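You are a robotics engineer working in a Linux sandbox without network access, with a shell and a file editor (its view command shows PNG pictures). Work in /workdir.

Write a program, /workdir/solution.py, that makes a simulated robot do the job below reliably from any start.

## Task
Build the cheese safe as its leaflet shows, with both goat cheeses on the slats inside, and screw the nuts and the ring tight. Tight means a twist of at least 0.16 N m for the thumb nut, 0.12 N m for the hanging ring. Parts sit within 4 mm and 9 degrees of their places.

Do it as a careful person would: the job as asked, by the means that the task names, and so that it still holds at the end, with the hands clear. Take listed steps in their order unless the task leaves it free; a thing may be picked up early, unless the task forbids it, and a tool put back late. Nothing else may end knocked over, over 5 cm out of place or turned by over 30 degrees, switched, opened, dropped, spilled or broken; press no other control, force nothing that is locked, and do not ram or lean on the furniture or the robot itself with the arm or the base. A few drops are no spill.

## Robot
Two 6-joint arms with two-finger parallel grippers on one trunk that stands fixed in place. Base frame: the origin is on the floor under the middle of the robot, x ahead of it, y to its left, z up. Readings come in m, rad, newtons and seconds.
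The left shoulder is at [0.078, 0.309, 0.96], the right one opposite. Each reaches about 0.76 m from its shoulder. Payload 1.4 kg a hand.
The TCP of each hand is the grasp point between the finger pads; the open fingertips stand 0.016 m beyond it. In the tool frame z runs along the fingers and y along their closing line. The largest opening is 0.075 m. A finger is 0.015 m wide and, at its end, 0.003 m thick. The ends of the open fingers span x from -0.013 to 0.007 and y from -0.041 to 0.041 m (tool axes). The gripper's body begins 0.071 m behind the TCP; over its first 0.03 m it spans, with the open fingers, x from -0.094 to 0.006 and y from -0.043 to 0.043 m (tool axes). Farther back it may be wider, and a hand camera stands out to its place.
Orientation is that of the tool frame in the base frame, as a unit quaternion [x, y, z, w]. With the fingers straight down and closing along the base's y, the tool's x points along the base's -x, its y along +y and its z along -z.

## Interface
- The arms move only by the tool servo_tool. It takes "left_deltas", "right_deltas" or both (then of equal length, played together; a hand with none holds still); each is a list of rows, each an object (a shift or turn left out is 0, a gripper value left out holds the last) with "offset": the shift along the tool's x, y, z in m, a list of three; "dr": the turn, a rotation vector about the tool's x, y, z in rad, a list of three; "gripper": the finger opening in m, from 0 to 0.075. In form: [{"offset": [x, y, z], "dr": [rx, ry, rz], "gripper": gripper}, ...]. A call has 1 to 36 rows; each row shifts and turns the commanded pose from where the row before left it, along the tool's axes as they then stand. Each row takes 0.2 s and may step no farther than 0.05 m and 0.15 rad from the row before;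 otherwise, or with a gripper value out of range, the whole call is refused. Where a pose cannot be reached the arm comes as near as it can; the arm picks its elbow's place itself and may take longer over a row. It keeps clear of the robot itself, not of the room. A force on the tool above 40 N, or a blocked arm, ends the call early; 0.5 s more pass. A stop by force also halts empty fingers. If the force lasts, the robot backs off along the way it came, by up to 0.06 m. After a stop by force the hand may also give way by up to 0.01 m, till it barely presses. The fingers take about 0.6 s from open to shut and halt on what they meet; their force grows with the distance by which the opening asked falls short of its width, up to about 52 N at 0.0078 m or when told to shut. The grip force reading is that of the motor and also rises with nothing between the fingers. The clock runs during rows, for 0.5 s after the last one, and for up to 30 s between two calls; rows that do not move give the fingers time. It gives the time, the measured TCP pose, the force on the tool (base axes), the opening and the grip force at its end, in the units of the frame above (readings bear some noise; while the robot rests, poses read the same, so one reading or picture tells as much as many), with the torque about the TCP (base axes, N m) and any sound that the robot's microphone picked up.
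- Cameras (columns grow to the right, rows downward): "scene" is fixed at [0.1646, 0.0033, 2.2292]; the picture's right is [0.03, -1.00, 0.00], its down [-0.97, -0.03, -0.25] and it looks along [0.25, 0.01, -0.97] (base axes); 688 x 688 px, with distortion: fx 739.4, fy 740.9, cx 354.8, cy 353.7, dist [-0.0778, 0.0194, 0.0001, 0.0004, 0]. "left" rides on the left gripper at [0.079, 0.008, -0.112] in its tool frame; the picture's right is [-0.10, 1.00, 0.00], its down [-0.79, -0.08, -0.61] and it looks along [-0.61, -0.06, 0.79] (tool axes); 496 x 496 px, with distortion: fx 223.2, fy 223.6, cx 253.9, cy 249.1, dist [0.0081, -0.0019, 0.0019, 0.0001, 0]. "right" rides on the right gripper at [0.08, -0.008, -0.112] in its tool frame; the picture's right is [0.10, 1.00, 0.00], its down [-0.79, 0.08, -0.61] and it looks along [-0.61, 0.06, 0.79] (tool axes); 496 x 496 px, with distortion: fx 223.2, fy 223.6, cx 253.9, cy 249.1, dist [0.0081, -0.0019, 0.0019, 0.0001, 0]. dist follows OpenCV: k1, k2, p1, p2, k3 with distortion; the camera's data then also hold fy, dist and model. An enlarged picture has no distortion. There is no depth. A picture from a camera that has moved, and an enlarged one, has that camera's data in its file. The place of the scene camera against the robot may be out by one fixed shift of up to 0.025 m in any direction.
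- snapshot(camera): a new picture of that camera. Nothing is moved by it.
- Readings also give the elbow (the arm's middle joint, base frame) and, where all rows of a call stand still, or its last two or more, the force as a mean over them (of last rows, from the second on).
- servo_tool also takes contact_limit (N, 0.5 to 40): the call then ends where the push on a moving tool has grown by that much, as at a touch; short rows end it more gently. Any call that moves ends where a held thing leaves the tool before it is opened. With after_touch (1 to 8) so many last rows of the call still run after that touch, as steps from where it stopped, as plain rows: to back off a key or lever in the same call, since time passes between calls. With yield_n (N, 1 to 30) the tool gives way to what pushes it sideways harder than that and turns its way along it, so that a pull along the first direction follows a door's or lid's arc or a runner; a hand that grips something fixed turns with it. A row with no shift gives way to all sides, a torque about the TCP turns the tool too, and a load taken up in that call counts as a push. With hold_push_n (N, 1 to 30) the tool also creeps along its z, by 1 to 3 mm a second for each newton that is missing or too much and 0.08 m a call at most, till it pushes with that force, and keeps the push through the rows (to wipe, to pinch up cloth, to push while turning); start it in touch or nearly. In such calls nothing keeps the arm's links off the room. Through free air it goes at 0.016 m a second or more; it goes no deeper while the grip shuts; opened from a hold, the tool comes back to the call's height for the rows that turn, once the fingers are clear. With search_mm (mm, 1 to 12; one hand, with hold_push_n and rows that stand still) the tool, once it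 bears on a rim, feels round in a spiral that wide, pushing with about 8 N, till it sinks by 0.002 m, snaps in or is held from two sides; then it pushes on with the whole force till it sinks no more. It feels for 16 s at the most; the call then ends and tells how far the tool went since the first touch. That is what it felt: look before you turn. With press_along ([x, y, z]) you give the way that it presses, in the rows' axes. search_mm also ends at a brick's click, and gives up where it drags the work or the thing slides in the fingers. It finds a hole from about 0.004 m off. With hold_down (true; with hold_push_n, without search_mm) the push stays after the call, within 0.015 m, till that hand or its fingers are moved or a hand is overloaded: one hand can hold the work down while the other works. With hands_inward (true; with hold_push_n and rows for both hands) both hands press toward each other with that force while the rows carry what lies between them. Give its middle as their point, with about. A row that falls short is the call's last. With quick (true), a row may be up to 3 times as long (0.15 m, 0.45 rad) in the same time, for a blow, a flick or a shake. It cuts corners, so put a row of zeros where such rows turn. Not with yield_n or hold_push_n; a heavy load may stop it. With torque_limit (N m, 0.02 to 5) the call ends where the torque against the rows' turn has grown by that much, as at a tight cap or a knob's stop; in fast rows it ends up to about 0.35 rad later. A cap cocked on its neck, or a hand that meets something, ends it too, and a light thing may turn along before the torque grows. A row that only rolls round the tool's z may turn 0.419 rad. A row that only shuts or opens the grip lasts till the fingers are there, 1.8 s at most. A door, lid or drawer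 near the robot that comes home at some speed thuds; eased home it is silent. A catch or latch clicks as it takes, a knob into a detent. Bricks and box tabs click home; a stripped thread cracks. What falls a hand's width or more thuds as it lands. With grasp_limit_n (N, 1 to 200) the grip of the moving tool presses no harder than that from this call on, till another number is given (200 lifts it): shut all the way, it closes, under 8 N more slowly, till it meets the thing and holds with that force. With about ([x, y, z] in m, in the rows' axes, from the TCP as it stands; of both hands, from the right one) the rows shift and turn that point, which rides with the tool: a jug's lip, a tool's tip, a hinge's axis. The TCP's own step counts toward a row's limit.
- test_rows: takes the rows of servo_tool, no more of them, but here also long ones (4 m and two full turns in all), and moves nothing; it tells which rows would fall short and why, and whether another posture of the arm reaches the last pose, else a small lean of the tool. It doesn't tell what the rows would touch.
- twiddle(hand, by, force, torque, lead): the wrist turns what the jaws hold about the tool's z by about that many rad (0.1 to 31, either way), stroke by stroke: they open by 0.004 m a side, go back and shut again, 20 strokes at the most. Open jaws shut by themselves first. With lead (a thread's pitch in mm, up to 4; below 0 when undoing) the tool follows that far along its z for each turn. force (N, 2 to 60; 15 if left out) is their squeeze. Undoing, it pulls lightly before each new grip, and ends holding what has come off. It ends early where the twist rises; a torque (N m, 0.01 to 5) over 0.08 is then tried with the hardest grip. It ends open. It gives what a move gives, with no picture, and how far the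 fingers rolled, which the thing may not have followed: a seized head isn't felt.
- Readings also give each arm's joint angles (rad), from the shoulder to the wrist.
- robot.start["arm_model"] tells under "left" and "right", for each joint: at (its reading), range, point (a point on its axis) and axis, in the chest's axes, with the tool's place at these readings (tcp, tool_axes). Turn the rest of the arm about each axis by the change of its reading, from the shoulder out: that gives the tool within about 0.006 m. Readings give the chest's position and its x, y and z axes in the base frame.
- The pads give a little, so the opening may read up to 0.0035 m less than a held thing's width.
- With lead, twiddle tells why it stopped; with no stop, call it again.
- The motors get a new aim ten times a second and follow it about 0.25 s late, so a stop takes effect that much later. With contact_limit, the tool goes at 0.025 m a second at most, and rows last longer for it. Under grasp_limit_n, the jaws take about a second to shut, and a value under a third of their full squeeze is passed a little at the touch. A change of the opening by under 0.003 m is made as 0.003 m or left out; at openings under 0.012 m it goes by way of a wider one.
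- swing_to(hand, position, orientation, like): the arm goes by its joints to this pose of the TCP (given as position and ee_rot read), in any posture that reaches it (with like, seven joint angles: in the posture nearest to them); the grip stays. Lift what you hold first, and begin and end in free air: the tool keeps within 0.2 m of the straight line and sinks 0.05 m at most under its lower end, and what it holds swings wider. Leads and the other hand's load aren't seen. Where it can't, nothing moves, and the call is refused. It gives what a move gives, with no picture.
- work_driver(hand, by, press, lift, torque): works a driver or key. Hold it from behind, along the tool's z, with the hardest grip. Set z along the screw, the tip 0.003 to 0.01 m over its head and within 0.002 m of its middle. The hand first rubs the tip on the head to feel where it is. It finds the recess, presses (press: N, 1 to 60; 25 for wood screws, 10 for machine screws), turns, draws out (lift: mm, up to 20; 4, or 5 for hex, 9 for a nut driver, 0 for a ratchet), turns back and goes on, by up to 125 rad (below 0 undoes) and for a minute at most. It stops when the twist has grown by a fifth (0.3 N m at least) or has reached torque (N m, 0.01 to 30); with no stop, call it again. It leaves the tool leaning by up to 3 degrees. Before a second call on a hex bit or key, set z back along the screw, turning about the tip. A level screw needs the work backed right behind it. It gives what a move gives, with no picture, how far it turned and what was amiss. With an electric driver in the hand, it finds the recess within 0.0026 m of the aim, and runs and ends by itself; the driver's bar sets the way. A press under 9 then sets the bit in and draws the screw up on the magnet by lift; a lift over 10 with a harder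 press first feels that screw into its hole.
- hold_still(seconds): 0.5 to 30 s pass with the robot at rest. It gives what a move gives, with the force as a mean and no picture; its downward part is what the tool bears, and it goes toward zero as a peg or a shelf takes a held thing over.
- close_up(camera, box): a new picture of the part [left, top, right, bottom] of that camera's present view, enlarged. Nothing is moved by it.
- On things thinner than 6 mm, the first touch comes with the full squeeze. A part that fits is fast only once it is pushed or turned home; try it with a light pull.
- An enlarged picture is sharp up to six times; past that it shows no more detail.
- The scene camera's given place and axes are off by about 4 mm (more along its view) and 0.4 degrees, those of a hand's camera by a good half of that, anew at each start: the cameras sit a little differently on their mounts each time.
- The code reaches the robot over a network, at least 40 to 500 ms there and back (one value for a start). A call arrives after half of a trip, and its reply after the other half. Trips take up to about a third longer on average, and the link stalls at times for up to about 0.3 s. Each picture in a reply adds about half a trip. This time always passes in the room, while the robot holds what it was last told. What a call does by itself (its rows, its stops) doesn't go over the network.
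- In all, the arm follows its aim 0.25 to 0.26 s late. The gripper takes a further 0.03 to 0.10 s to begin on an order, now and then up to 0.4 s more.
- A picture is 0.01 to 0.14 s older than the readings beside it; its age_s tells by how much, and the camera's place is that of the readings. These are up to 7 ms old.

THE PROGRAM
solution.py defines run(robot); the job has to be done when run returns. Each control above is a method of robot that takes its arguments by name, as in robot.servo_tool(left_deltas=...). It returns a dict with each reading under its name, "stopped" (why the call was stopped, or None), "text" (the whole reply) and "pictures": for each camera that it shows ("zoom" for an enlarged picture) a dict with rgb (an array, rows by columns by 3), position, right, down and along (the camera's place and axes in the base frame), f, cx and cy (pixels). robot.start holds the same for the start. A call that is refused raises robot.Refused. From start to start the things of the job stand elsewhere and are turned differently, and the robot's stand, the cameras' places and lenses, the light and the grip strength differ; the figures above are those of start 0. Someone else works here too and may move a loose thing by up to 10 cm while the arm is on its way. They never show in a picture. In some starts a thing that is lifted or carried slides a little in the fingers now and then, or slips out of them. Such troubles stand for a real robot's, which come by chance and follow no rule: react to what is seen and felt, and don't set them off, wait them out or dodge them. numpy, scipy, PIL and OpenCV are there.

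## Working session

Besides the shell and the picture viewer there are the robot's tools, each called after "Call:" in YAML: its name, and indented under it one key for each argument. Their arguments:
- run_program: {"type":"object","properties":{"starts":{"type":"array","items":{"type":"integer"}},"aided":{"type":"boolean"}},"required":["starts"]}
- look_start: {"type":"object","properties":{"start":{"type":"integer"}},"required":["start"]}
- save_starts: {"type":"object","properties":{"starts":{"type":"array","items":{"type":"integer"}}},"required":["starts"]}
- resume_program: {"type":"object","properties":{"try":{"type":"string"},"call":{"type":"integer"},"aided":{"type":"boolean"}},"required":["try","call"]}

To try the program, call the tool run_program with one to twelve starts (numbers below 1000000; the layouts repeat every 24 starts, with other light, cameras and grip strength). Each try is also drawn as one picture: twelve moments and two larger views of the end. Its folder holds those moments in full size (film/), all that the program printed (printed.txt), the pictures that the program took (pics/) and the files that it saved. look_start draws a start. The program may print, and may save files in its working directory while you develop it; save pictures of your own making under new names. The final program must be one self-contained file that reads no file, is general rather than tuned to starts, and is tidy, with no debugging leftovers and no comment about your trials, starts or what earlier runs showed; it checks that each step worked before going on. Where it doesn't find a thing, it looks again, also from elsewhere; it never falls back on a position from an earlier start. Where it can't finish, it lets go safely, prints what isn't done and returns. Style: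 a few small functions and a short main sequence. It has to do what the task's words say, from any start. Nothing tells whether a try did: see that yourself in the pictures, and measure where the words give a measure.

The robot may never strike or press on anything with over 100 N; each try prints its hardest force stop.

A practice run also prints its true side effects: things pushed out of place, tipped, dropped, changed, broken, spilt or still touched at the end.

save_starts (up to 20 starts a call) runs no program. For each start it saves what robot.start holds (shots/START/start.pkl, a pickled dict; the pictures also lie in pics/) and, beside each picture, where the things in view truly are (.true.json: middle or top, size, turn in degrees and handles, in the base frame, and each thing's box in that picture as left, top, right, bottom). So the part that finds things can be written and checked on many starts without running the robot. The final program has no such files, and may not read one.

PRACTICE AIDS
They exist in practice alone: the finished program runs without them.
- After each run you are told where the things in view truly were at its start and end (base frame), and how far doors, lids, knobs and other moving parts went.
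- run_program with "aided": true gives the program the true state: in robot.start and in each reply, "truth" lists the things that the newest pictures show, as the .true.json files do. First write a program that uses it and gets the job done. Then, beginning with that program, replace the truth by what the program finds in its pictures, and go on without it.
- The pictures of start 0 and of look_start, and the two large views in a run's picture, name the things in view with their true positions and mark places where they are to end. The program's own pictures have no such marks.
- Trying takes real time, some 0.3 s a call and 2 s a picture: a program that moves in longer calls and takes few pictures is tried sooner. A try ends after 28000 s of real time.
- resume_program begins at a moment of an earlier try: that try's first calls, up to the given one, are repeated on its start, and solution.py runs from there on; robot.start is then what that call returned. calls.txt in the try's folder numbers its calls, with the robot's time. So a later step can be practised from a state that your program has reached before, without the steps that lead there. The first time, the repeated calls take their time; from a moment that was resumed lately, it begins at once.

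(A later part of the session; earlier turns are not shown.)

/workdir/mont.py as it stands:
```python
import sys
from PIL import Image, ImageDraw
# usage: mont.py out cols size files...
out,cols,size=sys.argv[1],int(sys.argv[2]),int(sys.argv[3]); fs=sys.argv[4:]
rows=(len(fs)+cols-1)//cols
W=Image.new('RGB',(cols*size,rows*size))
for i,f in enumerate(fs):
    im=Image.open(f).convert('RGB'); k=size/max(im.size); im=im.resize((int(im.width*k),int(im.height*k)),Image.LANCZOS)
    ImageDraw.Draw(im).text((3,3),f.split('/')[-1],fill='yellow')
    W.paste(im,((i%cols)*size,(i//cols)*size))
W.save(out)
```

```bash
cd /workdir; cat src/a_geom.py src/b_shapes.py
```

```text
"""Builds the cheese safe: slats, cheeses, posts, panels, roof, thumb nuts and hanging ring.

Every part has a small solid model. The models are fitted to the edges in the pictures, which gives
the true places of the parts and of the hands; grasps and ways are checked against the same models.
Lengths are in m, angles in rad, poses are 4 x 4 matrices in the robot's base frame.
"""
import itertools
from types import SimpleNamespace

import cv2
import numpy as np
from scipy.spatial import ConvexHull
from scipy.spatial.transform import Rotation

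MM, DEG = 1e-3, np.pi / 180
EX, EY, EZ = np.eye(3)
TABLE_Z = 0.74


class Failed(Exception):
    """A step did not work."""


# ---------------------------------------------------------------- poses

def vec(*values):
    return np.array(values, float)


def unit(v):
    return v / np.maximum(np.linalg.norm(v, axis=-1, keepdims=True), 1e-12)


def wrap(angle, period=2 * np.pi):
    return (angle + period / 2) % period - period / 2


def rotation(v):
    return cv2.Rodrigues(np.array(v, float))[0]


def rotvec(R):
    return cv2.Rodrigues(np.array(R, float))[0].ravel()


def pose(p=(0, 0, 0), R=None):
    T = np.eye(4)
    T[:3, 3] = p
    if R is not None:
        T[:3, :3] = R
    return T


def turn(v, about=(0, 0, 0)):
    R = rotation(v)
    return pose(about - R @ about, R)


def flat(x, y, yaw=0.0, z=TABLE_Z):
    return pose((x, y, z), rotation(yaw * EZ))


def inverse(T):
    return pose(-T[:3, :3].T @ T[:3, 3], T[:3, :3].T)


def carry(T, points):
    return np.asarray(points) @ T[:3, :3].T + T[:3, 3]


def shifted(T, shift):
    return pose(T[:3, 3] + shift, T[:3, :3])


def yaw_of(T):
    return np.arctan2(T[1, 0] - T[0, 1], T[0, 0] + T[1, 1])


def tilt_of(T):
    return np.arccos(np.clip(T[2, 2], -1, 1))


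def difference(A, B):
    """Shift and turn from pose A to pose B, in A's axes."""
    D = inverse(A) @ B
    return np.r_[D[:3, 3], rotvec(D[:3, :3])]


def nudged(T, step):
    return T @ pose(step[:3], rotation(step[3:]))


def between(A, B, share):
    return nudged(A, share * difference(A, B))


def spread(shift_mm, turn_deg):
    return np.r_[np.ones(3) * shift_mm * MM, np.ones(3) * turn_deg * DEG]


class Frame:
    """A pose that may ride on another one."""

    def __init__(self, T, parent=None):
        self.local, self.parent = T, parent

    @property
    def T(self):
        return self.parent.T @ self.local if self.parent else self.local

    @property
    def p(self):
        return self.T[:3, 3]

    def put(self, T, parent=None):
        self.local, self.parent = inverse(parent.T) @ T if parent else T, parent

    def rides_on(self, frame):
        return self is frame or bool(self.parent and self.parent.rides_on(frame))


# ---------------------------------------------------------------- shapes of the parts

TABLE, BLUE, WOOD, BRASS, CREAM, DARK, OTHER = range(7)
SIGNS = (-1, 1)
CORNERS = [vec(x, y, 0) for x, y in ((1, 1), (-1, 1), (-1, -1), (1, -1))]


class Shape:
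    """Convex solids, and points on the edges and outlines that a camera can find."""

    def __init__(self):
        self.blocks, self.drums, self.marks = [], [], []

    def block(self, corners, planes, colour):
        self.blocks.append((np.array(corners), np.array(planes), colour))

    def box(self, low, high, colour, edges=True):
        low, high = np.minimum(low, high) * MM, np.maximum(low, high) * MM
        planes = np.c_[np.r_[np.eye(3), -np.eye(3)], np.r_[high, -low]]
        self.block(list(itertools.product(*zip(low, high))), planes, colour)
        if edges:
            (x0, y0, z0), (x1, y1, z1) = low / MM, high / MM
            self.prism([(x0, y0), (x1, y0), (x1, y1), (x0, y1)], z0, z1)

    def prism(self, outline, z0, z1):
        for a, b in zip(outline, outline[1:] + outline[:1]):
            self.line((*a, z0), (*b, z0))
            self.line((*a, z1), (*b, z1))
            self.line((*a, z0), (*a, z1))

    def line(self, a, b, radius=0.0):
        a, b = vec(*a), vec(*b)
        length = np.linalg.norm(b - a)
        count = int(round(np.sqrt(length) * 1.3)) if length > 4.5 else 0
        for share in (np.arange(count) + 0.75) / (count + 0.5):
            self.mark(a + share * (b - a), unit(b - a), radius)

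    def circle(self, middle, size, radius=0.0, axes=(EX, EY)):
        for angle in np.linspace(0, 2 * np.pi, 8 * int(np.ceil(np.sqrt(size) * 0.9)), endpoint=False):
            c, s = np.cos(angle), np.sin(angle)
            self.mark(middle + size * (c * axes[0] + s * axes[1]), c * axes[1] - s * axes[0], radius)

    def mark(self, point, direction, radius):
        """A point on an edge, or with a radius on the axis of a round bar, whose two outlines count."""
        self.marks += [np.r_[point * MM, direction, side * radius * MM] for side in (SIGNS if radius else (0,))]

    def drum(self, x, y, radius, z0, z1, colour, rims=True):
        self.drums.append((vec(x, y, radius, z0, z1) * MM, colour))
        self.line((x, y, z0), (x, y, z1), radius)
        for z in (z0, z1) if rims else ():
            self.circle(vec(x, y, z), radius)

    def done(self):
        self.marks = np.array(self.marks).reshape(-1, 7)
        spans = [corners for corners, _, _ in self.blocks]
        spans += [[(x - r, y - r, z0), (x + r, y + r, z1)] for (x, y, r, z0, z1), _ in self.drums]
        self.low, self.high = np.vstack(spans).min(0), np.vstack(spans).max(0)
        self.middle, self.reach = (self.low + self.high) / 2, np.linalg.norm(self.high - self.low) / 2
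        return self

    def cast(self, origin, rays):
        """How far each ray runs till it meets the shape, and the colour there."""
        depth, colours = np.full(len(rays), np.inf), np.full(len(rays), OTHER)
        spans = [(block_span(planes, origin, rays), colour) for _, planes, colour in self.blocks]
        spans += [(drum_span(size, origin, rays), colour) for size, colour in self.drums]
        for (enter, leave), colour in spans:
            hit = (enter < leave) & (enter > 0) & (enter < depth)
            depth[hit], colours[hit] = enter[hit], colour
        return depth, colours


def block_span(planes, origin, rays):
    slope = planes[:, :3] @ rays.T
    run = (planes[:, 3] - planes[:, :3] @ origin)[:, None] / np.where(slope == 0, 1e-12, slope)
    return np.where(slope < 0, run, -np.inf).max(0), np.where(slope >= 0, run, np.inf).min(0)


def drum_span(size, origin, rays):
    x, y, radius, z0, z1 = size
    off = origin[:2] - (x, y)
    a, b = np.maximum((rays[:, :2] ** 2).sum(1), 1e-12), rays[:, :2] @ off
    half = np.sqrt(np.maximum(b * b - a * (off @ off - radius ** 2), 0))
    caps = (vec(z0, z1) - origin[2])[:, None] / np.where(rays[:, 2] == 0, 1e-12, rays[:, 2])
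    return np.maximum((-b - half) / a, caps.min(0)), np.minimum((-b + half) / a, caps.max(0))


def base_shape(g):
    s = Shape()
    s.box((-g.half, -g.half, 0), (g.half, g.half, g.deck), WOOD)
    for x, y, _ in CORNERS:
        s.drum(x * g.rod, y * g.rod, g.rod_r, g.deck, g.tip - 2, OTHER, rims=False)
        s.circle(vec(x * g.rod, y * g.rod, g.tip), 1.9)
        s.box((x * g.br_in, y * g.br_end, g.deck), (x * g.br_out, y * g.br_out, g.br_top), OTHER, edges=False)
        s.box((x * g.br_end, y * g.br_in, g.deck), (x * g.br_out, y * g.br_out, g.br_top), OTHER, edges=False)
        bracket = [(g.br_out, g.br_out), (g.br_end, g.br_out), (g.br_end, g.br_in), (g.br_in, g.br_in), (g.br_in, g.br_end), (g.br_out, g.br_end)]
        s.prism([(x * a, y * b) for a, b in bracket], g.deck, g.br_top)
    for side in SIGNS:
        near, far = side * (g.bear - g.bear_w), side * (g.bear + g.bear_w)
        s.box((near, -g.bear_l, g.deck), (far, g.bear_l, g.notch), WOOD)
        ends = [-g.bear_l] + [k * g.pitch + d * g.notch_w for k in (-1.5, -0.5, 0.5, 1.5) for d in SIGNS] + [g.bear_l]
        for y0, y1 in zip(ends[::2], ends[1::2]):
            s.box((near + side * g.inset, y0, g.notch), (far - side * g.inset, y1, g.tooth), WOOD)
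    return s.done()


def post_shape(g):
    s = Shape()
    s.box((-13, -13, 0), (13, 13, 100), BLUE, edges=False)
    w, d, b = g.groove_w, g.groove_d, g.bore
    outline = [(-13, -13), (13, -13), (13, -w), (d, -w), (d, w), (13, w), (13, 13), (w, 13), (w, d), (-w, d), (-w, 13), (-13, 13)]
    s.prism(outline, 0, 100)
    s.prism([(-b, -b), (b, -b), (b, b), (-b, b)], 0, 100)
    return s.done()


def panel_shape(g):
    s = Shape()
    for side in SIGNS:
        s.box((side * g.stile, -3, 0), (side * 69.5, 3, 99), WOOD, edges=False)
        s.box((-g.stile, -3, 49.5 + side * g.rail), (g.stile, 3, 49.5 + side * 49.5), WOOD, edges=False)
        for other in SIGNS:
            s.line((side * g.stile, other * 3, 49.5 - g.rail), (side * g.stile, other * 3, 49.5 + g.rail))
            s.line((-g.stile, other * 3, 49.5 + side * g.rail), (g.stile, other * 3, 49.5 + side * g.rail))
    s.prism([(-69.5, -3), (69.5, -3), (69.5, 3), (-69.5, 3)], 0, 99)
    return s.done()


def roof_shape(g):
    s = Shape()
    s.box((-g.roof_h, -g.roof_h, 0), (g.roof_h, g.roof_h, g.roof_t), BLUE)
    s.drum(0, 0, g.knob_r, g.roof_t, g.knob, BLUE, rims=False)
    s.circle(vec(0, 0, g.knob), g.knob_top)
    s.drum(0, 0, 3, g.knob, 36, OTHER, rims=False)
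    for corner in CORNERS:
        for z in (0, g.roof_t):
            s.circle(corner * g.rod + z * EZ, g.hole)
    return s.done()


def ring_shape(g):
    s = Shape()
    s.drum(0, 0, g.collar_r, 0, g.collar, DARK)
    s.circle(vec(0, 0, g.eye_z), g.eye, g.wire, (EX, EZ))
    for angle in np.arange(16) * np.pi / 8:
        middle = vec(g.eye * np.cos(angle), 0, g.eye_z + g.eye * np.sin(angle))
        s.box(middle - 2.2, middle + 2.2, DARK, edges=False)
    return s.done()


def slat_shape(g):
    s = Shape()
    s.box((-58, -6, 0), (58, 6, 12), WOOD)
    return s.done()


def cheese_shape(g):
    s = Shape()
    s.drum(0, 0, g.cheese_r, 6, g.cheese_h - 6, CREAM, rims=False)
    s.drums.append((vec(0, 0, g.cheese_top, 0, g.cheese_h) * MM, CREAM))
    s.circle(vec(0, 0, g.cheese_h), g.cheese_top)
    s.circle(vec(0, 0, g.cheese_0), g.cheese_low)
    return s.done()


def nut_shape(g):
    s = Shape()
    s.drum(0, 0, g.nut_r, g.nut_0, g.nut_h - 1, BRASS, rims=False)
    s.drum(0, 0, g.boss, 0, g.nut_0, BRASS, rims=False)
    s.circle(vec(0, 0, g.nut_0), g.nut_r)
    s.circle(vec(0, 0, g.nut_h), g.nut_top)
    s.circle(vec(0, 0, g.nut_h), g.nut_hole)
    return s.done()


def rack_shape(g):
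    s = Shape()
    s.box((-45, -92, 0), (45, 92, 4), WOOD, edges=False)
    for side in SIGNS:
        s.box((side * 25, -92, 4), (side * 45, 92, 24), WOOD, edges=False)
    return s.done()


G = SimpleNamespace(half=98, deck=12, rod=78, rod_r=3, tip=138, br_in=92, br_out=94, br_end=69, br_top=20, bear=42, bear_w=5, bear_l=64,
                    notch=18, tooth=22, pitch=34, notch_w=7, inset=0.5, groove_w=4, groove_d=7, bore=4, stile=54.5, rail=34.5, roof_h=98, roof_t=10,
                    knob_r=18, knob_top=17.5, knob=29, hole=4.2, collar_r=13, collar=11, eye=15, eye_z=27, wire=2.7, cheese_r=28, cheese_h=34, nut_r=11.7, nut_0=4, boss=8, nut_top=11, cheese_top=26.5, cheese_0=1, cheese_low=27,
                    nut_h=14, nut_hole=3.4)
BUILD = dict(base=base_shape, post=post_shape, panel=panel_shape, roof=roof_shape, ring=ring_shape, slat=slat_shape, cheese=cheese_shape,
             nut=nut_shape, rack=rack_shape)
SHAPES = {kind: build(G) for kind, build in BUILD.items()}


def hand_shape(gap):
    """The gripper in its tool frame."""
    s = Shape()
    for side in SIGNS:
        inner = gap / MM / 2
        corners = [vec(x, side * (inner + y), z) * MM for x, y, z in
                   ((7, 0, 16), (-7, 0, 16), (7, 3, 16), (-7, 3, 16), (7, 0, -66), (-82, 0, -66), (7, 31, -66), (-82, 31, -66))]
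        hull = ConvexHull(corners).equations * (1, 1, 1, -1)
        s.block(corners, np.unique(hull.round(5), axis=0), DARK)
    s.box((-94, -50, -90), (8, 50, -64), DARK, edges=False)
    s.drum(-44, 0, 32, -190, -90, DARK, rims=False)
    return s.done()


class Body(Frame):
    """A part, or a piece of the robot, at its present place."""

    def __init__(self, kind, T, parent=None, shape=None):
        super().__init__(T, parent)
        self.kind, self.shape, self.fitted = kind, shape or SHAPES[kind], False
```

```bash
cd /workdir; cat src/c_vision.py; cat dev.py; cat tmp/calib.py
```

```text
# ---------------------------------------------------------------- pictures

# Log red/green, log blue/green and log brightness against the table's colour: middles and spreads.
COLOUR_MIDDLE = np.array([(0, 0, -0.05), (-0.68, 0.25, 0.05), (-0.11, -0.24, 0.25), (-0.1, -0.7, 0.2), (-0.28, -0.07, 0.8),
                          (-0.31, 0.16, -0.65), (-0.33, 0.17, 0.6)])
COLOUR_SPREAD = np.array([(0.08, 0.06, 0.3), (0.15, 0.1, 0.45), (0.11, 0.08, 0.45), (0.16, 0.2, 0.6), (0.06, 0.07, 0.3),
                          (0.11, 0.1, 0.45), (0.07, 0.07, 0.5)])


class View:
    """A picture and its camera, which rides on a frame (a hand, or the scene camera's correction)."""

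    def __init__(self, picture, frame, mount, white=None):
        self.rgb, self.frame, self.mount, self.white = picture["rgb"], frame, mount, white
        self.focal = vec(picture["f"], picture.get("fy", picture["f"]))
        self.centre, self.dist = vec(picture["cx"], picture["cy"]), picture.get("dist")
        self.size = self.rgb.shape[0]
        self.smooth = cv2.GaussianBlur(self.rgb.astype(np.float32), (0, 0), 0.7)

    @property
    def T(self):
        return self.frame.T @ self.mount

    def project(self, points):
        local = carry(inverse(self.T), points)
        x, y = np.moveaxis(local[..., :2] / np.maximum(local[..., 2:], 1e-3), -1, 0)
        if self.dist is not None:
            k1, k2, p1, p2, _ = self.dist
            r2 = np.minimum(x * x + y * y, 4.0)
            gain = 1 + k1 * r2 + k2 * r2 * r2
            x, y = x * gain + 2 * p1 * x * y + p2 * (r2 + 2 * x * x), y * gain + p1 * (r2 + 2 * y * y) + 2 * p2 * x * y
        return np.stack([x, y], -1) * self.focal + self.centre

    def rays(self, pixels):
        xy = (np.reshape(pixels, (-1, 2)) - self.centre) / self.focal
        if self.dist is not None and len(xy):
            xy = cv2.undistortPoints(xy[:, None], np.eye(3), np.array(self.dist, float))[:, 0]
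        return unit(np.c_[xy, np.ones(len(xy))] @ self.T[:3, :3].T)

    def inside(self, pixels, margin=0):
        return ((pixels > margin) & (pixels < self.size - 1 - margin)).all(-1)

    def sample(self, pixels):
        return cv2.remap(self.smooth, pixels.astype(np.float32), None, cv2.INTER_LINEAR, borderMode=cv2.BORDER_REPLICATE)

    def colours(self, rgb):
        """For each pixel, how much it looks like each of the known colours."""
        r, g, b = np.moveaxis(np.log(rgb + 2.0) - self.white, -1, 0)
        seen = np.stack([r - g, b - g, (r + g + b) / 3], -1).astype(np.float32)
        far = (((seen[..., None, :] - COLOUR_MIDDLE) / COLOUR_SPREAD) ** 2).sum(-1)
        like = (1 + far / 8) ** -4
        return like / like.sum(-1, keepdims=True)


def camera_pose(picture):
    R = np.array([picture["right"], picture["down"], picture["along"]]).T
    return pose(picture["position"], Rotation.from_matrix(R).as_matrix())


def cast(bodies, origin, rays):
    """Depth, colour and number of the body that each ray meets first; the table's number is -1."""
    depth = np.where(rays[:, 2] < -1e-3, (TABLE_Z - origin[2]) / np.minimum(rays[:, 2], -1e-3), np.inf)
    colours, owners = np.where(np.isfinite(depth), TABLE, OTHER), np.full(len(rays), -1)
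    for number, body in enumerate(bodies):
        T = body.T
        way = carry(T, body.shape.middle) - origin
        near = np.flatnonzero(way @ way - np.maximum(rays @ way, 0) ** 2 < body.shape.reach ** 2)
        if len(near):
            run, colour = body.shape.cast(carry(inverse(T), origin), rays[near] @ T[:3, :3])
            first = run < depth[near]
            depth[near[first]], colours[near[first]], owners[near[first]] = run[first], colour[first], number
    return depth, colours, owners


def render(view, bodies, step):
    """Pixels on a grid, with the depth, colour and body that the models put there."""
    pixels = np.stack(np.meshgrid(*[np.arange(step / 2, view.size - 1, step)] * 2), -1)
    return (pixels, *(a.reshape(pixels.shape[:2]) for a in cast(bodies, view.T[:3, 3], view.rays(pixels))))


def outline(view, body, marks):
    """Places and directions of a body's edge marks, as this camera sees them."""
    T = body.T
    points, directions = carry(T, marks[:, :3]), marks[:, 3:6] @ T[:3, :3].T
    return points + marks[:, 6:] * unit(np.cross(directions, points - view.T[:3, 3])), directions


def visible_marks(view, body, bodies):
    """The marks of a body that nothing hides, with their pixels, normals and the colours on either side."""
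    origin = view.T[:3, 3]
    points, directions = outline(view, body, body.shape.marks)
    pixels = view.project(points)
    along = view.project(points + MM * directions) - pixels
    run = np.linalg.norm(points - origin, axis=1)
    keep = view.inside(pixels, 4) & ((points - origin) @ view.T[:3, 2] > 0.03)
    keep &= np.linalg.norm(along, axis=1) > 0.25 * MM * view.focal[0] / run
    numbers, pixels, normals = np.flatnonzero(keep), pixels[keep], unit(along[keep]) @ [[0, 1], [-1, 0]]
    aside = max(1.5, view.focal[0] / 500) * normals
    rays = np.r_[unit(points[keep] - origin), view.rays(np.r_[pixels - aside, pixels + aside])]
    depth, colours, owners = (a.reshape(3, -1) for a in cast(bodies, origin, rays))
    slack = 1.2 * MM + np.abs(body.shape.marks[numbers, 6]) * 0.7
    robot = np.array([b.kind == "robot" for b in bodies] + [False])
    keep = (depth[0] > run[keep] - slack) & ~(robot[owners] & (depth < run[keep] + 0.01)).any(0)
    return numbers[keep], pixels[keep], normals[keep], colours[1:, keep].T


def find_edges(view, pixels, normals, sides, reach):
    """For each expected edge: how far along its normal the picture has it, and how clearly."""
    steps = np.arange(-int(reach) - 3, int(reach) + 4.0)
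    line = pixels[:, None] + steps[:, None] * normals[:, None]
    along = (normals @ [[0, 1], [-1, 0]])[:, None] * 1.5
    rgb = (view.sample(line - along) + view.sample(line) + view.sample(line + along)) / 3
    slope = np.linalg.norm(rgb[:, 2:] - rgb[:, :-2], axis=-1)
    contrast = slope[:, 1:-1] / (rgb[:, 2:-2].mean(-1) + 25)
    like, rows = view.colours(rgb), np.arange(len(pixels))
    first, second = like[rows, :, sides[:, 0]], like[rows, :, sides[:, 1]]
    first_drop, second_rise = first[:, :-4] - first[:, 4:], second[:, 4:] - second[:, :-4]
    fits = np.where((sides[:, :1] == sides[:, 1:]), 0.35 * (first[:, :-4] + first[:, 4:]),
                    0.1 + np.maximum(first_drop, second_rise) * 0.6 + np.minimum(first_drop, second_rise) * 0.3)
    fits = np.where((sides == OTHER).any(1)[:, None], np.maximum(fits, 0.5), fits)
    peak = (slope[:, 1:-1] >= slope[:, :-2]) & (slope[:, 1:-1] > slope[:, 2:])
    clear = peak * np.maximum(fits, 0) * contrast ** 2 / (contrast ** 2 + 0.12 ** 2)
    best = (clear * np.exp(-0.6 * (steps[2:-2] / reach) ** 2)).argmax(1)
    before, top, after = (slope[rows, best + k] for k in range(3))
    return steps[best + 2] + np.clip(0.5 * (before - after) / np.minimum(before - 2 * top + after, -1e-6), -0.5, 0.5), clear[rows, best]


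def match(view, body, bodies, reach_mm):
    """Pairs a body's visible edges with edges in the picture."""
    numbers, pixels, normals, sides = visible_marks(view, body, bodies)
    if len(numbers) < 4:
        return None
    scale = view.focal[0] * MM / max(np.linalg.norm(carry(body.T, body.shape.middle) - view.T[:3, 3]), 0.1)
    reach = np.clip(reach_mm * scale, 2, 40)
    offsets, clear = find_edges(view, pixels, normals, sides, reach)
    return SimpleNamespace(view=view, body=body, numbers=numbers, normals=normals, found=pixels + offsets[:, None] * normals,
                           clear=clear, reach=reach, noise=np.hypot(1.0, 0.35 * scale), scale=scale)


def misfit(pair):
    points, _ = outline(pair.view, pair.body, pair.body.shape.marks[pair.numbers])
    return points, ((pair.view.project(points) - pair.found) * pair.normals).sum(1)


def normal_equations(pairs, frames):
    size = 6 * len(frames)
    H, b = np.zeros((size, size)), np.zeros(size)
    for pair in pairs:
        points, error = misfit(pair)
        camera = pair.view.T
        local = carry(inverse(camera), points)
        across = pair.normals * pair.view.focal / local[:, 2:]
        slope = np.c_[across, -(across * local[:, :2]).sum(1) / local[:, 2]] @ camera[:3, :3].T
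        J = np.zeros((len(points), size))
        for k, frame in enumerate(frames):
            sign, T = int(pair.body.rides_on(frame)) - int(pair.view.frame.rides_on(frame)), frame.T
            if sign:
                J[:, 6 * k:6 * k + 6] = sign * np.c_[slope @ T[:3, :3], np.cross(points - T[:3, 3], slope) @ T[:3, :3]]
        weight = pair.clear / (1 + (error / (0.3 * pair.reach)) ** 2) ** 2 / pair.noise ** 2
        H, b = H + J.T @ (J * weight[:, None]), b + J.T @ (weight * error)
    return H, b


def fit(views, targets, bodies, free, reaches=(6, 3, 1.5, 1), expected=None):
    """Moves the free frames (frame: spread) till the targets' edges lie on the pictures' edges."""
    frames = list(free)
    expected = [(expected or {}).get(frame, frame.local) for frame in frames]
    prior = np.concatenate([free[frame] for frame in frames]) ** -2.0
    for reach in reaches:
        pairs = [pair for view in views for body in targets if (pair := match(view, body, bodies, reach))]
        for _ in range(4):
            H, b = normal_equations(pairs, frames)
            drift = np.concatenate([difference(T, frame.local) for T, frame in zip(expected, frames)])
            step = -np.linalg.solve(H + np.diag(prior), b + prior * drift)
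            for frame, part in zip(frames, step.reshape(-1, 6)):
                frame.local = nudged(frame.local, part)
    doubt = np.sqrt(np.diag(np.linalg.inv(H + np.diag(prior)))).reshape(-1, 6)
    return SimpleNamespace(pairs=pairs, doubt=dict(zip(frames, doubt)))


def agreement(pairs, body=None):
    """The share of the expected edges that was found in place, and their number."""
    good = [np.minimum(pair.clear / 0.25, 1) * (np.abs(misfit(pair)[1]) < max(1.0, 0.6 * pair.scale))
            for pair in pairs if body in (None, pair.body)]
    return (np.concatenate(good).mean(), sum(map(len, good))) if good else (0.0, 0)


def table_white(view, bodies):
    """The camera's colour of the table, against which all other colours are judged."""
    pixels, depth, colours, _ = render(view, bodies, view.size / 60)
    near = cv2.dilate(np.isin(colours, (BLUE, WOOD, CREAM)).astype(np.uint8), np.ones((9, 9))) > 0
    seen = np.log(view.sample(pixels)[near & (colours == TABLE)] + 2)
    reddest = seen[:, 0] - seen[:, 1] + 0.5 * (seen[:, 2] - seen[:, 1])
    seen = seen[reddest > np.percentile(reddest, 85) - 0.15]
    return np.median(seen, 0)


def colour_score(view, like, points, colours):
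    """How well the colours at these points (last axis but one) fit the picture."""
    pixels = view.project(points)
    cells = np.clip((pixels * len(like) / view.size).astype(int), 0, len(like) - 1)
    return np.where(view.inside(pixels), like[cells[..., 1], cells[..., 0], colours], 0.3).mean(-1)


def colour_map(view, bodies, cells=124):
    like = view.colours(cv2.resize(view.smooth, (cells, cells), interpolation=cv2.INTER_AREA))
    robot = [body for body in bodies if body.kind == "robot"]
    like[render(view, robot, view.size / cells)[3] >= 0] = 0.3
    return like


def coloured_points(view, bodies, targets):
    """Points on and round the targets, with the colours that they should have."""
    pixels, depth, colours, owners = render(view, bodies, view.size / 80)
    wanted = np.isin(owners, [bodies.index(body) for body in targets])
    keep = cv2.dilate(wanted.astype(np.uint8), np.ones((7, 7))) > 0
    keep &= (colours != OTHER) & ~np.array([body.kind == "robot" for body in bodies] + [False])[owners]
    return view.T[:3, 3] + view.rays(pixels[keep]) * depth[keep, None], colours[keep]


def aim_roughly(view, targets, bodies, within):
    """Turns a hand about its camera till the colours in the picture fall into place."""
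    like, origin = colour_map(view, bodies), view.T[:3, 3]
    for step in (within / 4, within / 10):
        points, colours = coloured_points(view, bodies, targets)
        if len(points) < 30:
            return
        turns = [turn(view.T[:3, :3] @ (step * vec(a, b, 1.5 * c)), origin)
                 for a in range(-4, 5) for b in range(-4, 5) for c in (-1, 0, 1)]
        scores = colour_score(view, like, np.array([carry(T, points) for T in turns]), colours)
        view.frame.local = inverse(turns[scores.argmax()]) @ view.frame.local


import json, pickle, glob, sys, os, time
exec(''.join(open(f).read() for f in sorted(glob.glob('/workdir/src/[a-y]_*.py'))))
from PIL import Image
np.set_printoptions(precision=4,suppress=True,linewidth=160)
def loadpic(path):
    p=json.load(open(path.replace('.png','.json')))
    for k in ['position','right','down','along']: p[k]=np.array(p[k])
    p['rgb']=np.array(Image.open(path).convert('RGB'))
    return p
def truth_bodies(things):
    out=[]
    for t in things:
        k={'grooved post':'post','gauze panel':'panel','oak slat':'slat','small goat cheese':'cheese','cheese safe roof':'roof','thumb nut':'nut'}.get(t['name'])
        if k: out.append(Body(k,flat(*t['centre'][:2],t['yaw']*DEG+(np.pi/2 if k=='slat' else 0),t['foot_top_z'][0])))
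    return out
def overlay(view,bodies,pairs=None,k=1,allb=None):
    im=cv2.resize(np.ascontiguousarray(view.rgb),None,fx=k,fy=k,interpolation=cv2.INTER_CUBIC)
    def px(u): return tuple(int(v) for v in ((u+0.5)*k-0.5)*16)
    for b in bodies:
        if b.kind=='robot' or not len(b.shape.marks): continue
        n,pix,nor,s=visible_marks(view,b,allb or bodies)
        for u,nn in zip(pix,nor):
            t=np.array([nn[1],-nn[0]])*2/k
            cv2.line(im,px(u-t),px(u+t),(0,255,0),1,cv2.LINE_AA,4)
    for p in pairs or []:
        if p.view is not view: continue
        e=misfit(p)[1]
        for u,c,ee in zip(p.found,p.clear,e):
            if c>0.15 and abs(ee)>1: cv2.circle(im,px(u),16,(255,0,255),-1,cv2.LINE_AA,4)
    return im
def sheet(ims,path,cols,size):
    rows=(len(ims)+cols-1)//cols; W=np.zeros((rows*size,cols*size,3),np.uint8)
    for i,im in enumerate(ims):
        k=size/max(im.shape[:2]); im=cv2.resize(im,None,fx=k,fy=k,interpolation=cv2.INTER_AREA)[:size,:size]
        W[(i//cols)*size:(i//cols)*size+im.shape[0],(i%cols)*size:(i%cols)*size+im.shape[1]]=im
    Image.fromarray(W).save(path)
def run_pics(run):
    log=pickle.load(open(run+'/log.pkl','rb'))
    fs=[f for f in sorted(glob.glob(run+'/pics/*.png')) if '/000_' not in f]
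    k=0; last=dict(log[0][2]); out=[]
    for name,args,r in log[1:]:
        last.update(r)
        if not r['pictures']: continue
        out.append((fs[k],args['camera'],dict(last))); k+=1
    return out
def read_pose(last,h): return pose(last[h+'_position'],Rotation.from_quat(last[h+'_ee_rot']).as_matrix())
exec(open('/workdir/dev.py').read())
import scipy.sparse as sp, scipy.sparse.linalg as spl
things=json.load(open('shots/0/pics/000_scene.true.json'))['things']
B=truth_bodies(things)
base=Body('base',flat(0.6223,-0.0506)); B+=[base,Body('rack',flat(0.67,-0.32))]
scene=Frame(pose((0.6,0,0.74))); m0=inverse(scene.T); scene.local=nudged(scene.local,vec(0.0045,-0.0151,-0.007,-0.0028,0.0032,-0.0077))
V=[]
for f in sorted(glob.glob('runs/007_start0/pics/*.png'))[4:8]+sorted(glob.glob('runs/003_start0/pics/*zoom.png'))[4:]:
    p=loadpic(f); V.append(View(p,scene,m0@camera_pose(p),np.log(vec(121,74,57)+2))); V[-1].all=B; V[-1].name=f
def onz(v,u,z):
    d=v.rays(np.array(u,float))[0]; o=v.T[:3,3]; return o+d*(z-o[2])/d[2]
for u in [(84,410),(225,518),(501,603)]:
    P=onz(V[2],u,0.754); B.append(Body('nut',flat(P[0],P[1])))
a=onz(V[7],(1057-688,1068-688),0.753); c=onz(V[7],(1039-688,990-688),0.746); print(a,c)
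z=unit(c-a); x=unit(np.cross(z,EZ)); ring=Body('ring',pose(a,np.c_[x,np.cross(z,x),z])); B.append(ring)
fix={o['f']:o for o in pickle.load(open('tmp/fix0.pkl','rb'))}
frames=[scene]
for run in ['runs/006_start0','runs/007_start0','runs/008_start0']:
    for f,h,last in run_pics(run):
        if h=='scene' or f.endswith('018_left.png') or f.endswith('029_right.png'): continue
        p=loadpic(f); Tr=read_pose(last,h)
        if 'zoom' in f: v=View(p,hand,mount,white); v.all=allb; v.name=f; V.append(v); continue
        hand=Frame(Tr.copy()); mount=inverse(Tr)@camera_pose(p); v=View(p,hand,mount); v.name=f; hand.info=dict(h=h,Tr=Tr,q=last[h+'_joint angles'],f=f,mount=mount)
        allb=v.all=B+[Body('robot',np.eye(4),hand,hand_shape(0.075))]
        if f in fix and fix[f]['a'][0]>0.4: hand.local=fix[f]['T']; v.white=fix[f]['white']
        else:
            v.white=table_white(v,allb); aim_roughly(v,B,allb,5*DEG); v.white=table_white(v,allb)
            fit([v],[b for b in B if b.kind!='rack'],allb,{hand:spread(10,4)},(10,10,6,6,3,2,1))
        white=v.white; V.append(v); frames.append(hand)
T=[b for b in B if b.kind!='rack']
names=[n for n in vars(G) if n not in ()]
G0=dict(vars(G)); init={b:b.local.copy() for b in T}
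nf=len(frames)+len(T); allf=frames+T
def rebuild():
    for k in BUILD: SHAPES[k]=BUILD[k](G)
    for b in B: b.shape=SHAPES[b.kind]
zoff=np.zeros(2); c0={v:v.centre.copy() for v in V}
for it,reach in enumerate([4,3,3,2,2,1.5,1.5,1,1,1]):
    dm={}
    for n in names:
        setattr(G,n,getattr(G,n)+1e-4)
        for k in BUILD:
            m=BUILD[k](G).marks
            if m.shape==SHAPES[k].marks.shape and len(m) and np.abs(m-SHAPES[k].marks).max()>0: dm.setdefault(k,[]).append((n,m))
        setattr(G,n,getattr(G,n)-1e-4)
    N=6*nf+len(names)+2; H=np.zeros((N,N)); g=np.zeros(N); allp=[]
    for v in V:
        for b in T:
            pr=match(v,b,v.all,reach)
            if not pr: continue
            allp.append(pr)
            pts,err=misfit(pr); cam=v.T; loc=carry(inverse(cam),pts); ac=pr.normals*v.focal/loc[:,2:]
            sl=np.c_[ac,-(ac*loc[:,:2]).sum(1)/loc[:,2]]@cam[:3,:3].T
            cols=[];Js=[]
            for fr,sg in ((v.frame,-1),(b,1)):
                TT=fr.T; Js.append(sg*np.c_[sl@TT[:3,:3],np.cross(pts-TT[:3,3],sl)@TT[:3,:3]]); i=allf.index(fr); cols+=range(6*i,6*i+6)
            for n,m in dm.get(b.kind,[]):
                Js.append((((outline(v,b,m[pr.numbers])[0]-pts)/1e-4)*sl).sum(1)[:,None]); cols.append(6*nf+names.index(n))
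            if v.dist is not None: Js.append(pr.normals); cols+=[N-2,N-1]
            Jm=np.hstack(Js); w=pr.clear/(1+(err/(0.3*pr.reach))**2)**2/np.hypot(0.7,0.15*pr.scale)**2
            H[np.ix_(cols,cols)]+=Jm.T@(Jm*w[:,None]); g[cols]+=Jm.T@(w*err)
    pri=[spread(30,3)]*len(frames)+[spread(5,10) if b.kind=='ring' else spread(vec(0.5,0.5,0.01) if B.index(b)<16 else vec(10,10,0.01),vec(0.01,0.01,1) if b.kind!='panel' else vec(1,0.01,1)) for b in T]
    pri=np.r_[np.concatenate(pri),np.full(len(names),3.0),1,1]**-2.0
    dr=np.r_[np.zeros(6*len(frames)),np.concatenate([difference(init[b],b.local) for b in T]),[getattr(G,n)-G0[n] for n in names],zoff]
    st=-np.linalg.solve(H+np.diag(pri),g+pri*dr)*1.3
    for i,fr in enumerate(allf): fr.local=nudged(fr.local,st[6*i:6*i+6])
    for i,n in enumerate(names): setattr(G,n,getattr(G,n)+st[6*nf+i])
    zoff+=st[-2:]
    for v in V:
        if v.dist is not None: v.centre=c0[v]+zoff
    ag=agreement(allp); rebuild(); print(it,ag,zoff,flush=True)
print({n:round(float(getattr(G,n)),2) for n in names})
print(ring.T, base.p, difference(pose((0.6,0,0.74)),scene.T))
pickle.dump([dict(fr.info,T=fr.T) for fr in frames[1:]],open('tmp/fix1.pkl','wb'))
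pick=[v for v in V if 'zoom' in v.name and v.frame is not scene]
sheet([overlay(v,B,None,1,v.all) for v in pick[:12]],'tmp/a.png',4,496)
```

```bash
cd /workdir; cat kin.py explib.py mk.sh tools.py
```

```text
import numpy as np
from scipy.spatial.transform import Rotation as Rot
J=[0,1,3,4,5,6]
def rotv(v):
    t=np.linalg.norm(v)
    if t<1e-12: return np.eye(3)
    x,y,z=v/t; K=np.array([[0,-z,y],[z,0,-x],[-y,x,0]])
    return np.eye(3)+np.sin(t)*K+(1-np.cos(t))*K@K
class Chain:
    def __init__(s,start,side):
        m=start['arm_model'][side]; c=np.array(start['chest position'])
        s.at=np.array(m['at'])[J]; s.lim=np.array(m['range'])[J]
        s.pt=np.array(m['point'])[J]+c; s.ax=np.array(m['axis'])[J]; s.ax/=np.linalg.norm(s.ax,axis=1)[:,None]
        s.p=np.array(m['tcp'])+c; s.R=Rot.from_matrix(np.array(m['tool_axes']).T).as_matrix()
    def fk(s,q,full=False):
        R=np.eye(3); t=np.zeros(3); P=[];A=[]
        for i in range(6):
            p=R@s.pt[i]+t; a=R@s.ax[i]; P.append(p);A.append(a)
            Q=rotv(a*(q[i]-s.at[i])); R=Q@R; t=Q@(t-p)+p
        p=R@s.p+t; Rt=R@s.R
        return (p,Rt,np.array(P),np.array(A)) if full else (p,Rt)
    def ik(s,p,R,q0=None,n=60):
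        q=np.array(s.at if q0 is None else q0,float)
        for k in range(n):
            pp,RR,P,A=s.fk(q,True)
            e=np.r_[p-pp,0.2*Rot.from_matrix(R@RR.T).as_rotvec()]
            if np.linalg.norm(e)<1e-5: break
            Jm=np.vstack([np.cross(A,pp-P).T,0.2*A.T])
            dq=np.linalg.solve(Jm.T@Jm+1e-4*np.eye(6),Jm.T@e)
            dq*=min(1,0.4/np.abs(dq).max())
            q=np.clip(q+dq,s.lim[:,0],s.lim[:,1])
        return q,np.linalg.norm(e)
def tool(yaw,pitch):
    return rotv(np.array([0,0,yaw]))@rotv(np.array([0,-pitch,0]))@np.diag([-1.,1,-1])
import pickle, time
np.set_printoptions(precision=4,suppress=True,linewidth=150)
LOG=[]
def slim(r):
    o={k:v for k,v in r.items() if k!='pictures'}
    o['pictures']={c:{k:v for k,v in p.items() if k!='rgb'} for c,p in r.get('pictures',{}).items()}
    return o
class Rb:
    def __init__(s,robot):
        s.r=robot; s.last=dict(robot.start); s.ch={h:Chain(robot.start,h) for h in ('left','right')}; s.n=0
        LOG.append(('start',{},slim(robot.start)))
    def call(s,name,**k):
        r=getattr(s.r,name)(**k); s.n+=1
        LOG.append((name,k,slim(r))); s.last.update({a:b for a,b in r.items()})
        return r
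    def pose(s,h): return np.array(s.last[h+'_position']),Rot.from_quat(s.last[h+'_ee_rot']).as_matrix()
    def q(s,h): return np.array(s.last[h+'_joint angles'])[J]
    def swing(s,h,p,R):
        try:
            return s.call('swing_to',hand=h,position=[float(v) for v in p],orientation=[float(v) for v in Rot.from_matrix(R).as_quat()])
        except s.r.Refused as e: print('refused',e)
    def rows(s,h,rows,**k): return s.call('servo_tool',**{h+'_deltas':rows},**k)
    def show(s,h,tag=''):
        p,R=s.pose(h); print(s.n,tag,'t',s.last['time_s'],p,np.degrees(Rot.from_matrix(R@np.diag([-1.,1,-1])).as_euler('xyz')).round(2),'F',s.last[h+'_wrist_force'],'gap',s.last[h+'_finger_gap'],s.last['stopped'])
    def save(s): pickle.dump(LOG,open('log.pkl','wb'))
def line(b,h,p,R=None,step=0.02,grip=None,tail=1,**k):
    p0,R0=b.cmd[h]
    if R is None: R=R0
    p=np.array(p,float); rv=Rot.from_matrix(R0.T@R).as_rotvec()
    n=max(1,int(np.ceil(max(np.linalg.norm(p-p0)/step,np.linalg.norm(rv)/0.12))))
    rows=[];Rc=R0
    for i in range(n):
        row={'offset':[float(v) for v in Rc.T@(p-p0)/n],'dr':[float(v) for v in rv/n]}
        if grip is not None: row['gripper']=grip
        rows.append(row); Rc=Rc@rotv(rv/n)
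    r=b.rows(h,rows+[{}]*tail,**k); b.cmd[h]=(p,R)
    return r
def swing(b,h,p,R):
    if not hasattr(b,'cmd'): b.cmd={}
    r=b.swing(h,p,R)
    if r is not None: b.cmd[h]=(np.array(p,float),R)
    return r
def look_R(side,cam_pos,target,roll_hint):
    along_t=np.array([-0.61,-0.06 if side=='left' else 0.06,0.79]); along_t/=np.linalg.norm(along_t)
    d=np.array(target,float)-cam_pos; d/=np.linalg.norm(d)
    Q=Rot.align_vectors([d],[roll_hint@along_t])[0].as_matrix()
    R=Q@roll_hint
    return np.array(cam_pos)-R@np.array([0.08,0.008 if side=='left' else -0.008,-0.112]),R
rad=np.radians
#!/bin/bash
cat "$@" > /workdir/solution.py
import numpy as np, cv2, pickle, json
def project(p,P):
    P=np.asarray(P,float); d=P-np.asarray(p['position'])
    z=d@np.asarray(p['along']); x=d@np.asarray(p['right'])/z; y=d@np.asarray(p['down'])/z
    if p.get('dist') is not None:
        k1,k2,p1,p2,k3=p['dist']; r2=x*x+y*y; g=1+k1*r2+k2*r2*r2+k3*r2**3
        x,y=x*g+2*p1*x*y+p2*(r2+2*x*x), y*g+p1*(r2+2*y*y)+2*p2*x*y
    return np.stack([p['f']*x+p['cx'],p.get('fy',p['f'])*y+p['cy']],-1)
def ortho(p,z,x0,x1,y0,y1,res):
    xs=np.arange(x1,x0,-res); ys=np.arange(y1,y0,-res)
    X,Y=np.meshgrid(xs,ys,indexing='ij')
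    uv=project(p,np.stack([X,Y,np.full_like(X,z)],-1)).astype(np.float32)
    return cv2.remap(p['rgb'],uv[...,0],uv[...,1],cv2.INTER_LINEAR)
def loadpic(path):
    from PIL import Image
    p=json.load(open(path.replace('.png','.json')))
    for k in ['position','right','down','along']: p[k]=np.array(p[k])
    p['rgb']=np.array(Image.open(path).convert('RGB'))
    return p
def ray(p,uv):
    uv=np.asarray(uv,float); x=(uv[...,0]-p['cx'])/p['f']; y=(uv[...,1]-p['cy'])/p.get('fy',p['f'])
    if p.get('dist') is not None:
        K=np.eye(3); q=cv2.undistortPoints(np.stack([x,y],-1).reshape(-1,1,2),K,np.array(p['dist'],float)).reshape(*np.shape(x),2); x,y=q[...,0],q[...,1]
    return np.asarray(p['along'])+np.asarray(x)[...,None]*p['right']+np.asarray(y)[...,None]*p['down']
def onz(p,uv,z):
    d=ray(p,uv); o=np.asarray(p['position']); return o+d*((z-o[2])/d[...,2])[...,None]
```

View /workdir/start0/pics/000_scene.png

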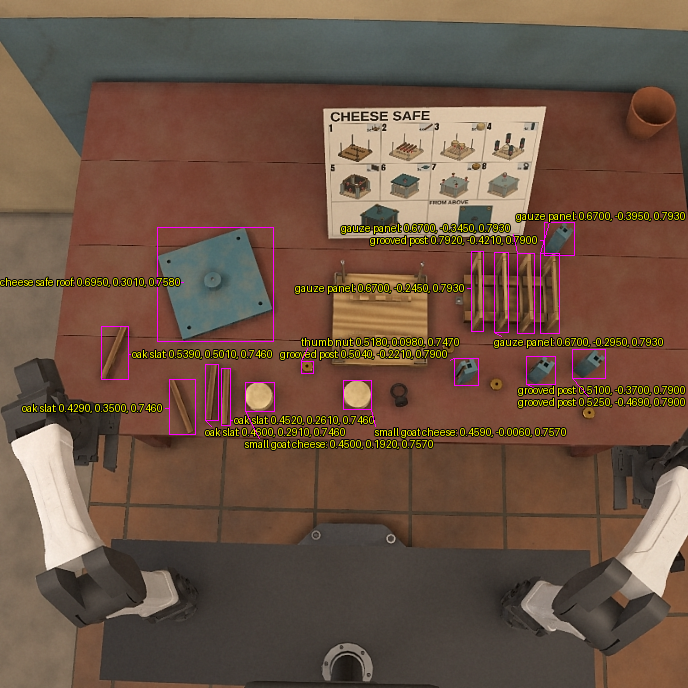

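```bash
cd /workdir; ls runs/003_start0/pics runs/008_start0/pics start0 start0/pics; python3 mont.py tmp/m0.png 2 688 runs/003_start0/pics/00[1-4]_zoom.png
```

```text
runs/003_start0/pics:
000_left.json
000_left.png
000_right.json
000_right.png
000_scene.json
000_scene.png
001_zoom.json
001_zoom.png
002_zoom.json
002_zoom.png
003_zoom.json
003_zoom.png
004_zoom.json
004_zoom.png
005_zoom.json
005_zoom.png
006_zoom.json
006_zoom.png
007_zoom.json
007_zoom.png
008_zoom.json
008_zoom.png
009_zoom.json
009_zoom.png
010_zoom.json
010_zoom.png
011_zoom.json
011_zoom.png

runs/008_start0/pics:
000_left.json
000_left.png
000_right.json
000_right.png
000_scene.json
000_scene.png
003_left.json
003_left.png
004_zoom.json
004_zoom.png
005_zoom.json
005_zoom.png
008_left.json
008_left.png
009_zoom.json
009_zoom.png
010_zoom.json
010_zoom.png
011_zoom.json
011_zoom.png
015_left.json
015_left.png
018_left.json
018_left.png
024_right.json
024_right.png
025_zoom.json
025_zoom.png
029_right.json
029_right.png
032_zoom.json
032_zoom.png

start0:
pics

start0/pics:
000_left.json
000_left.png
000_right.json
000_right.png
000_scene.json
000_scene.png
```

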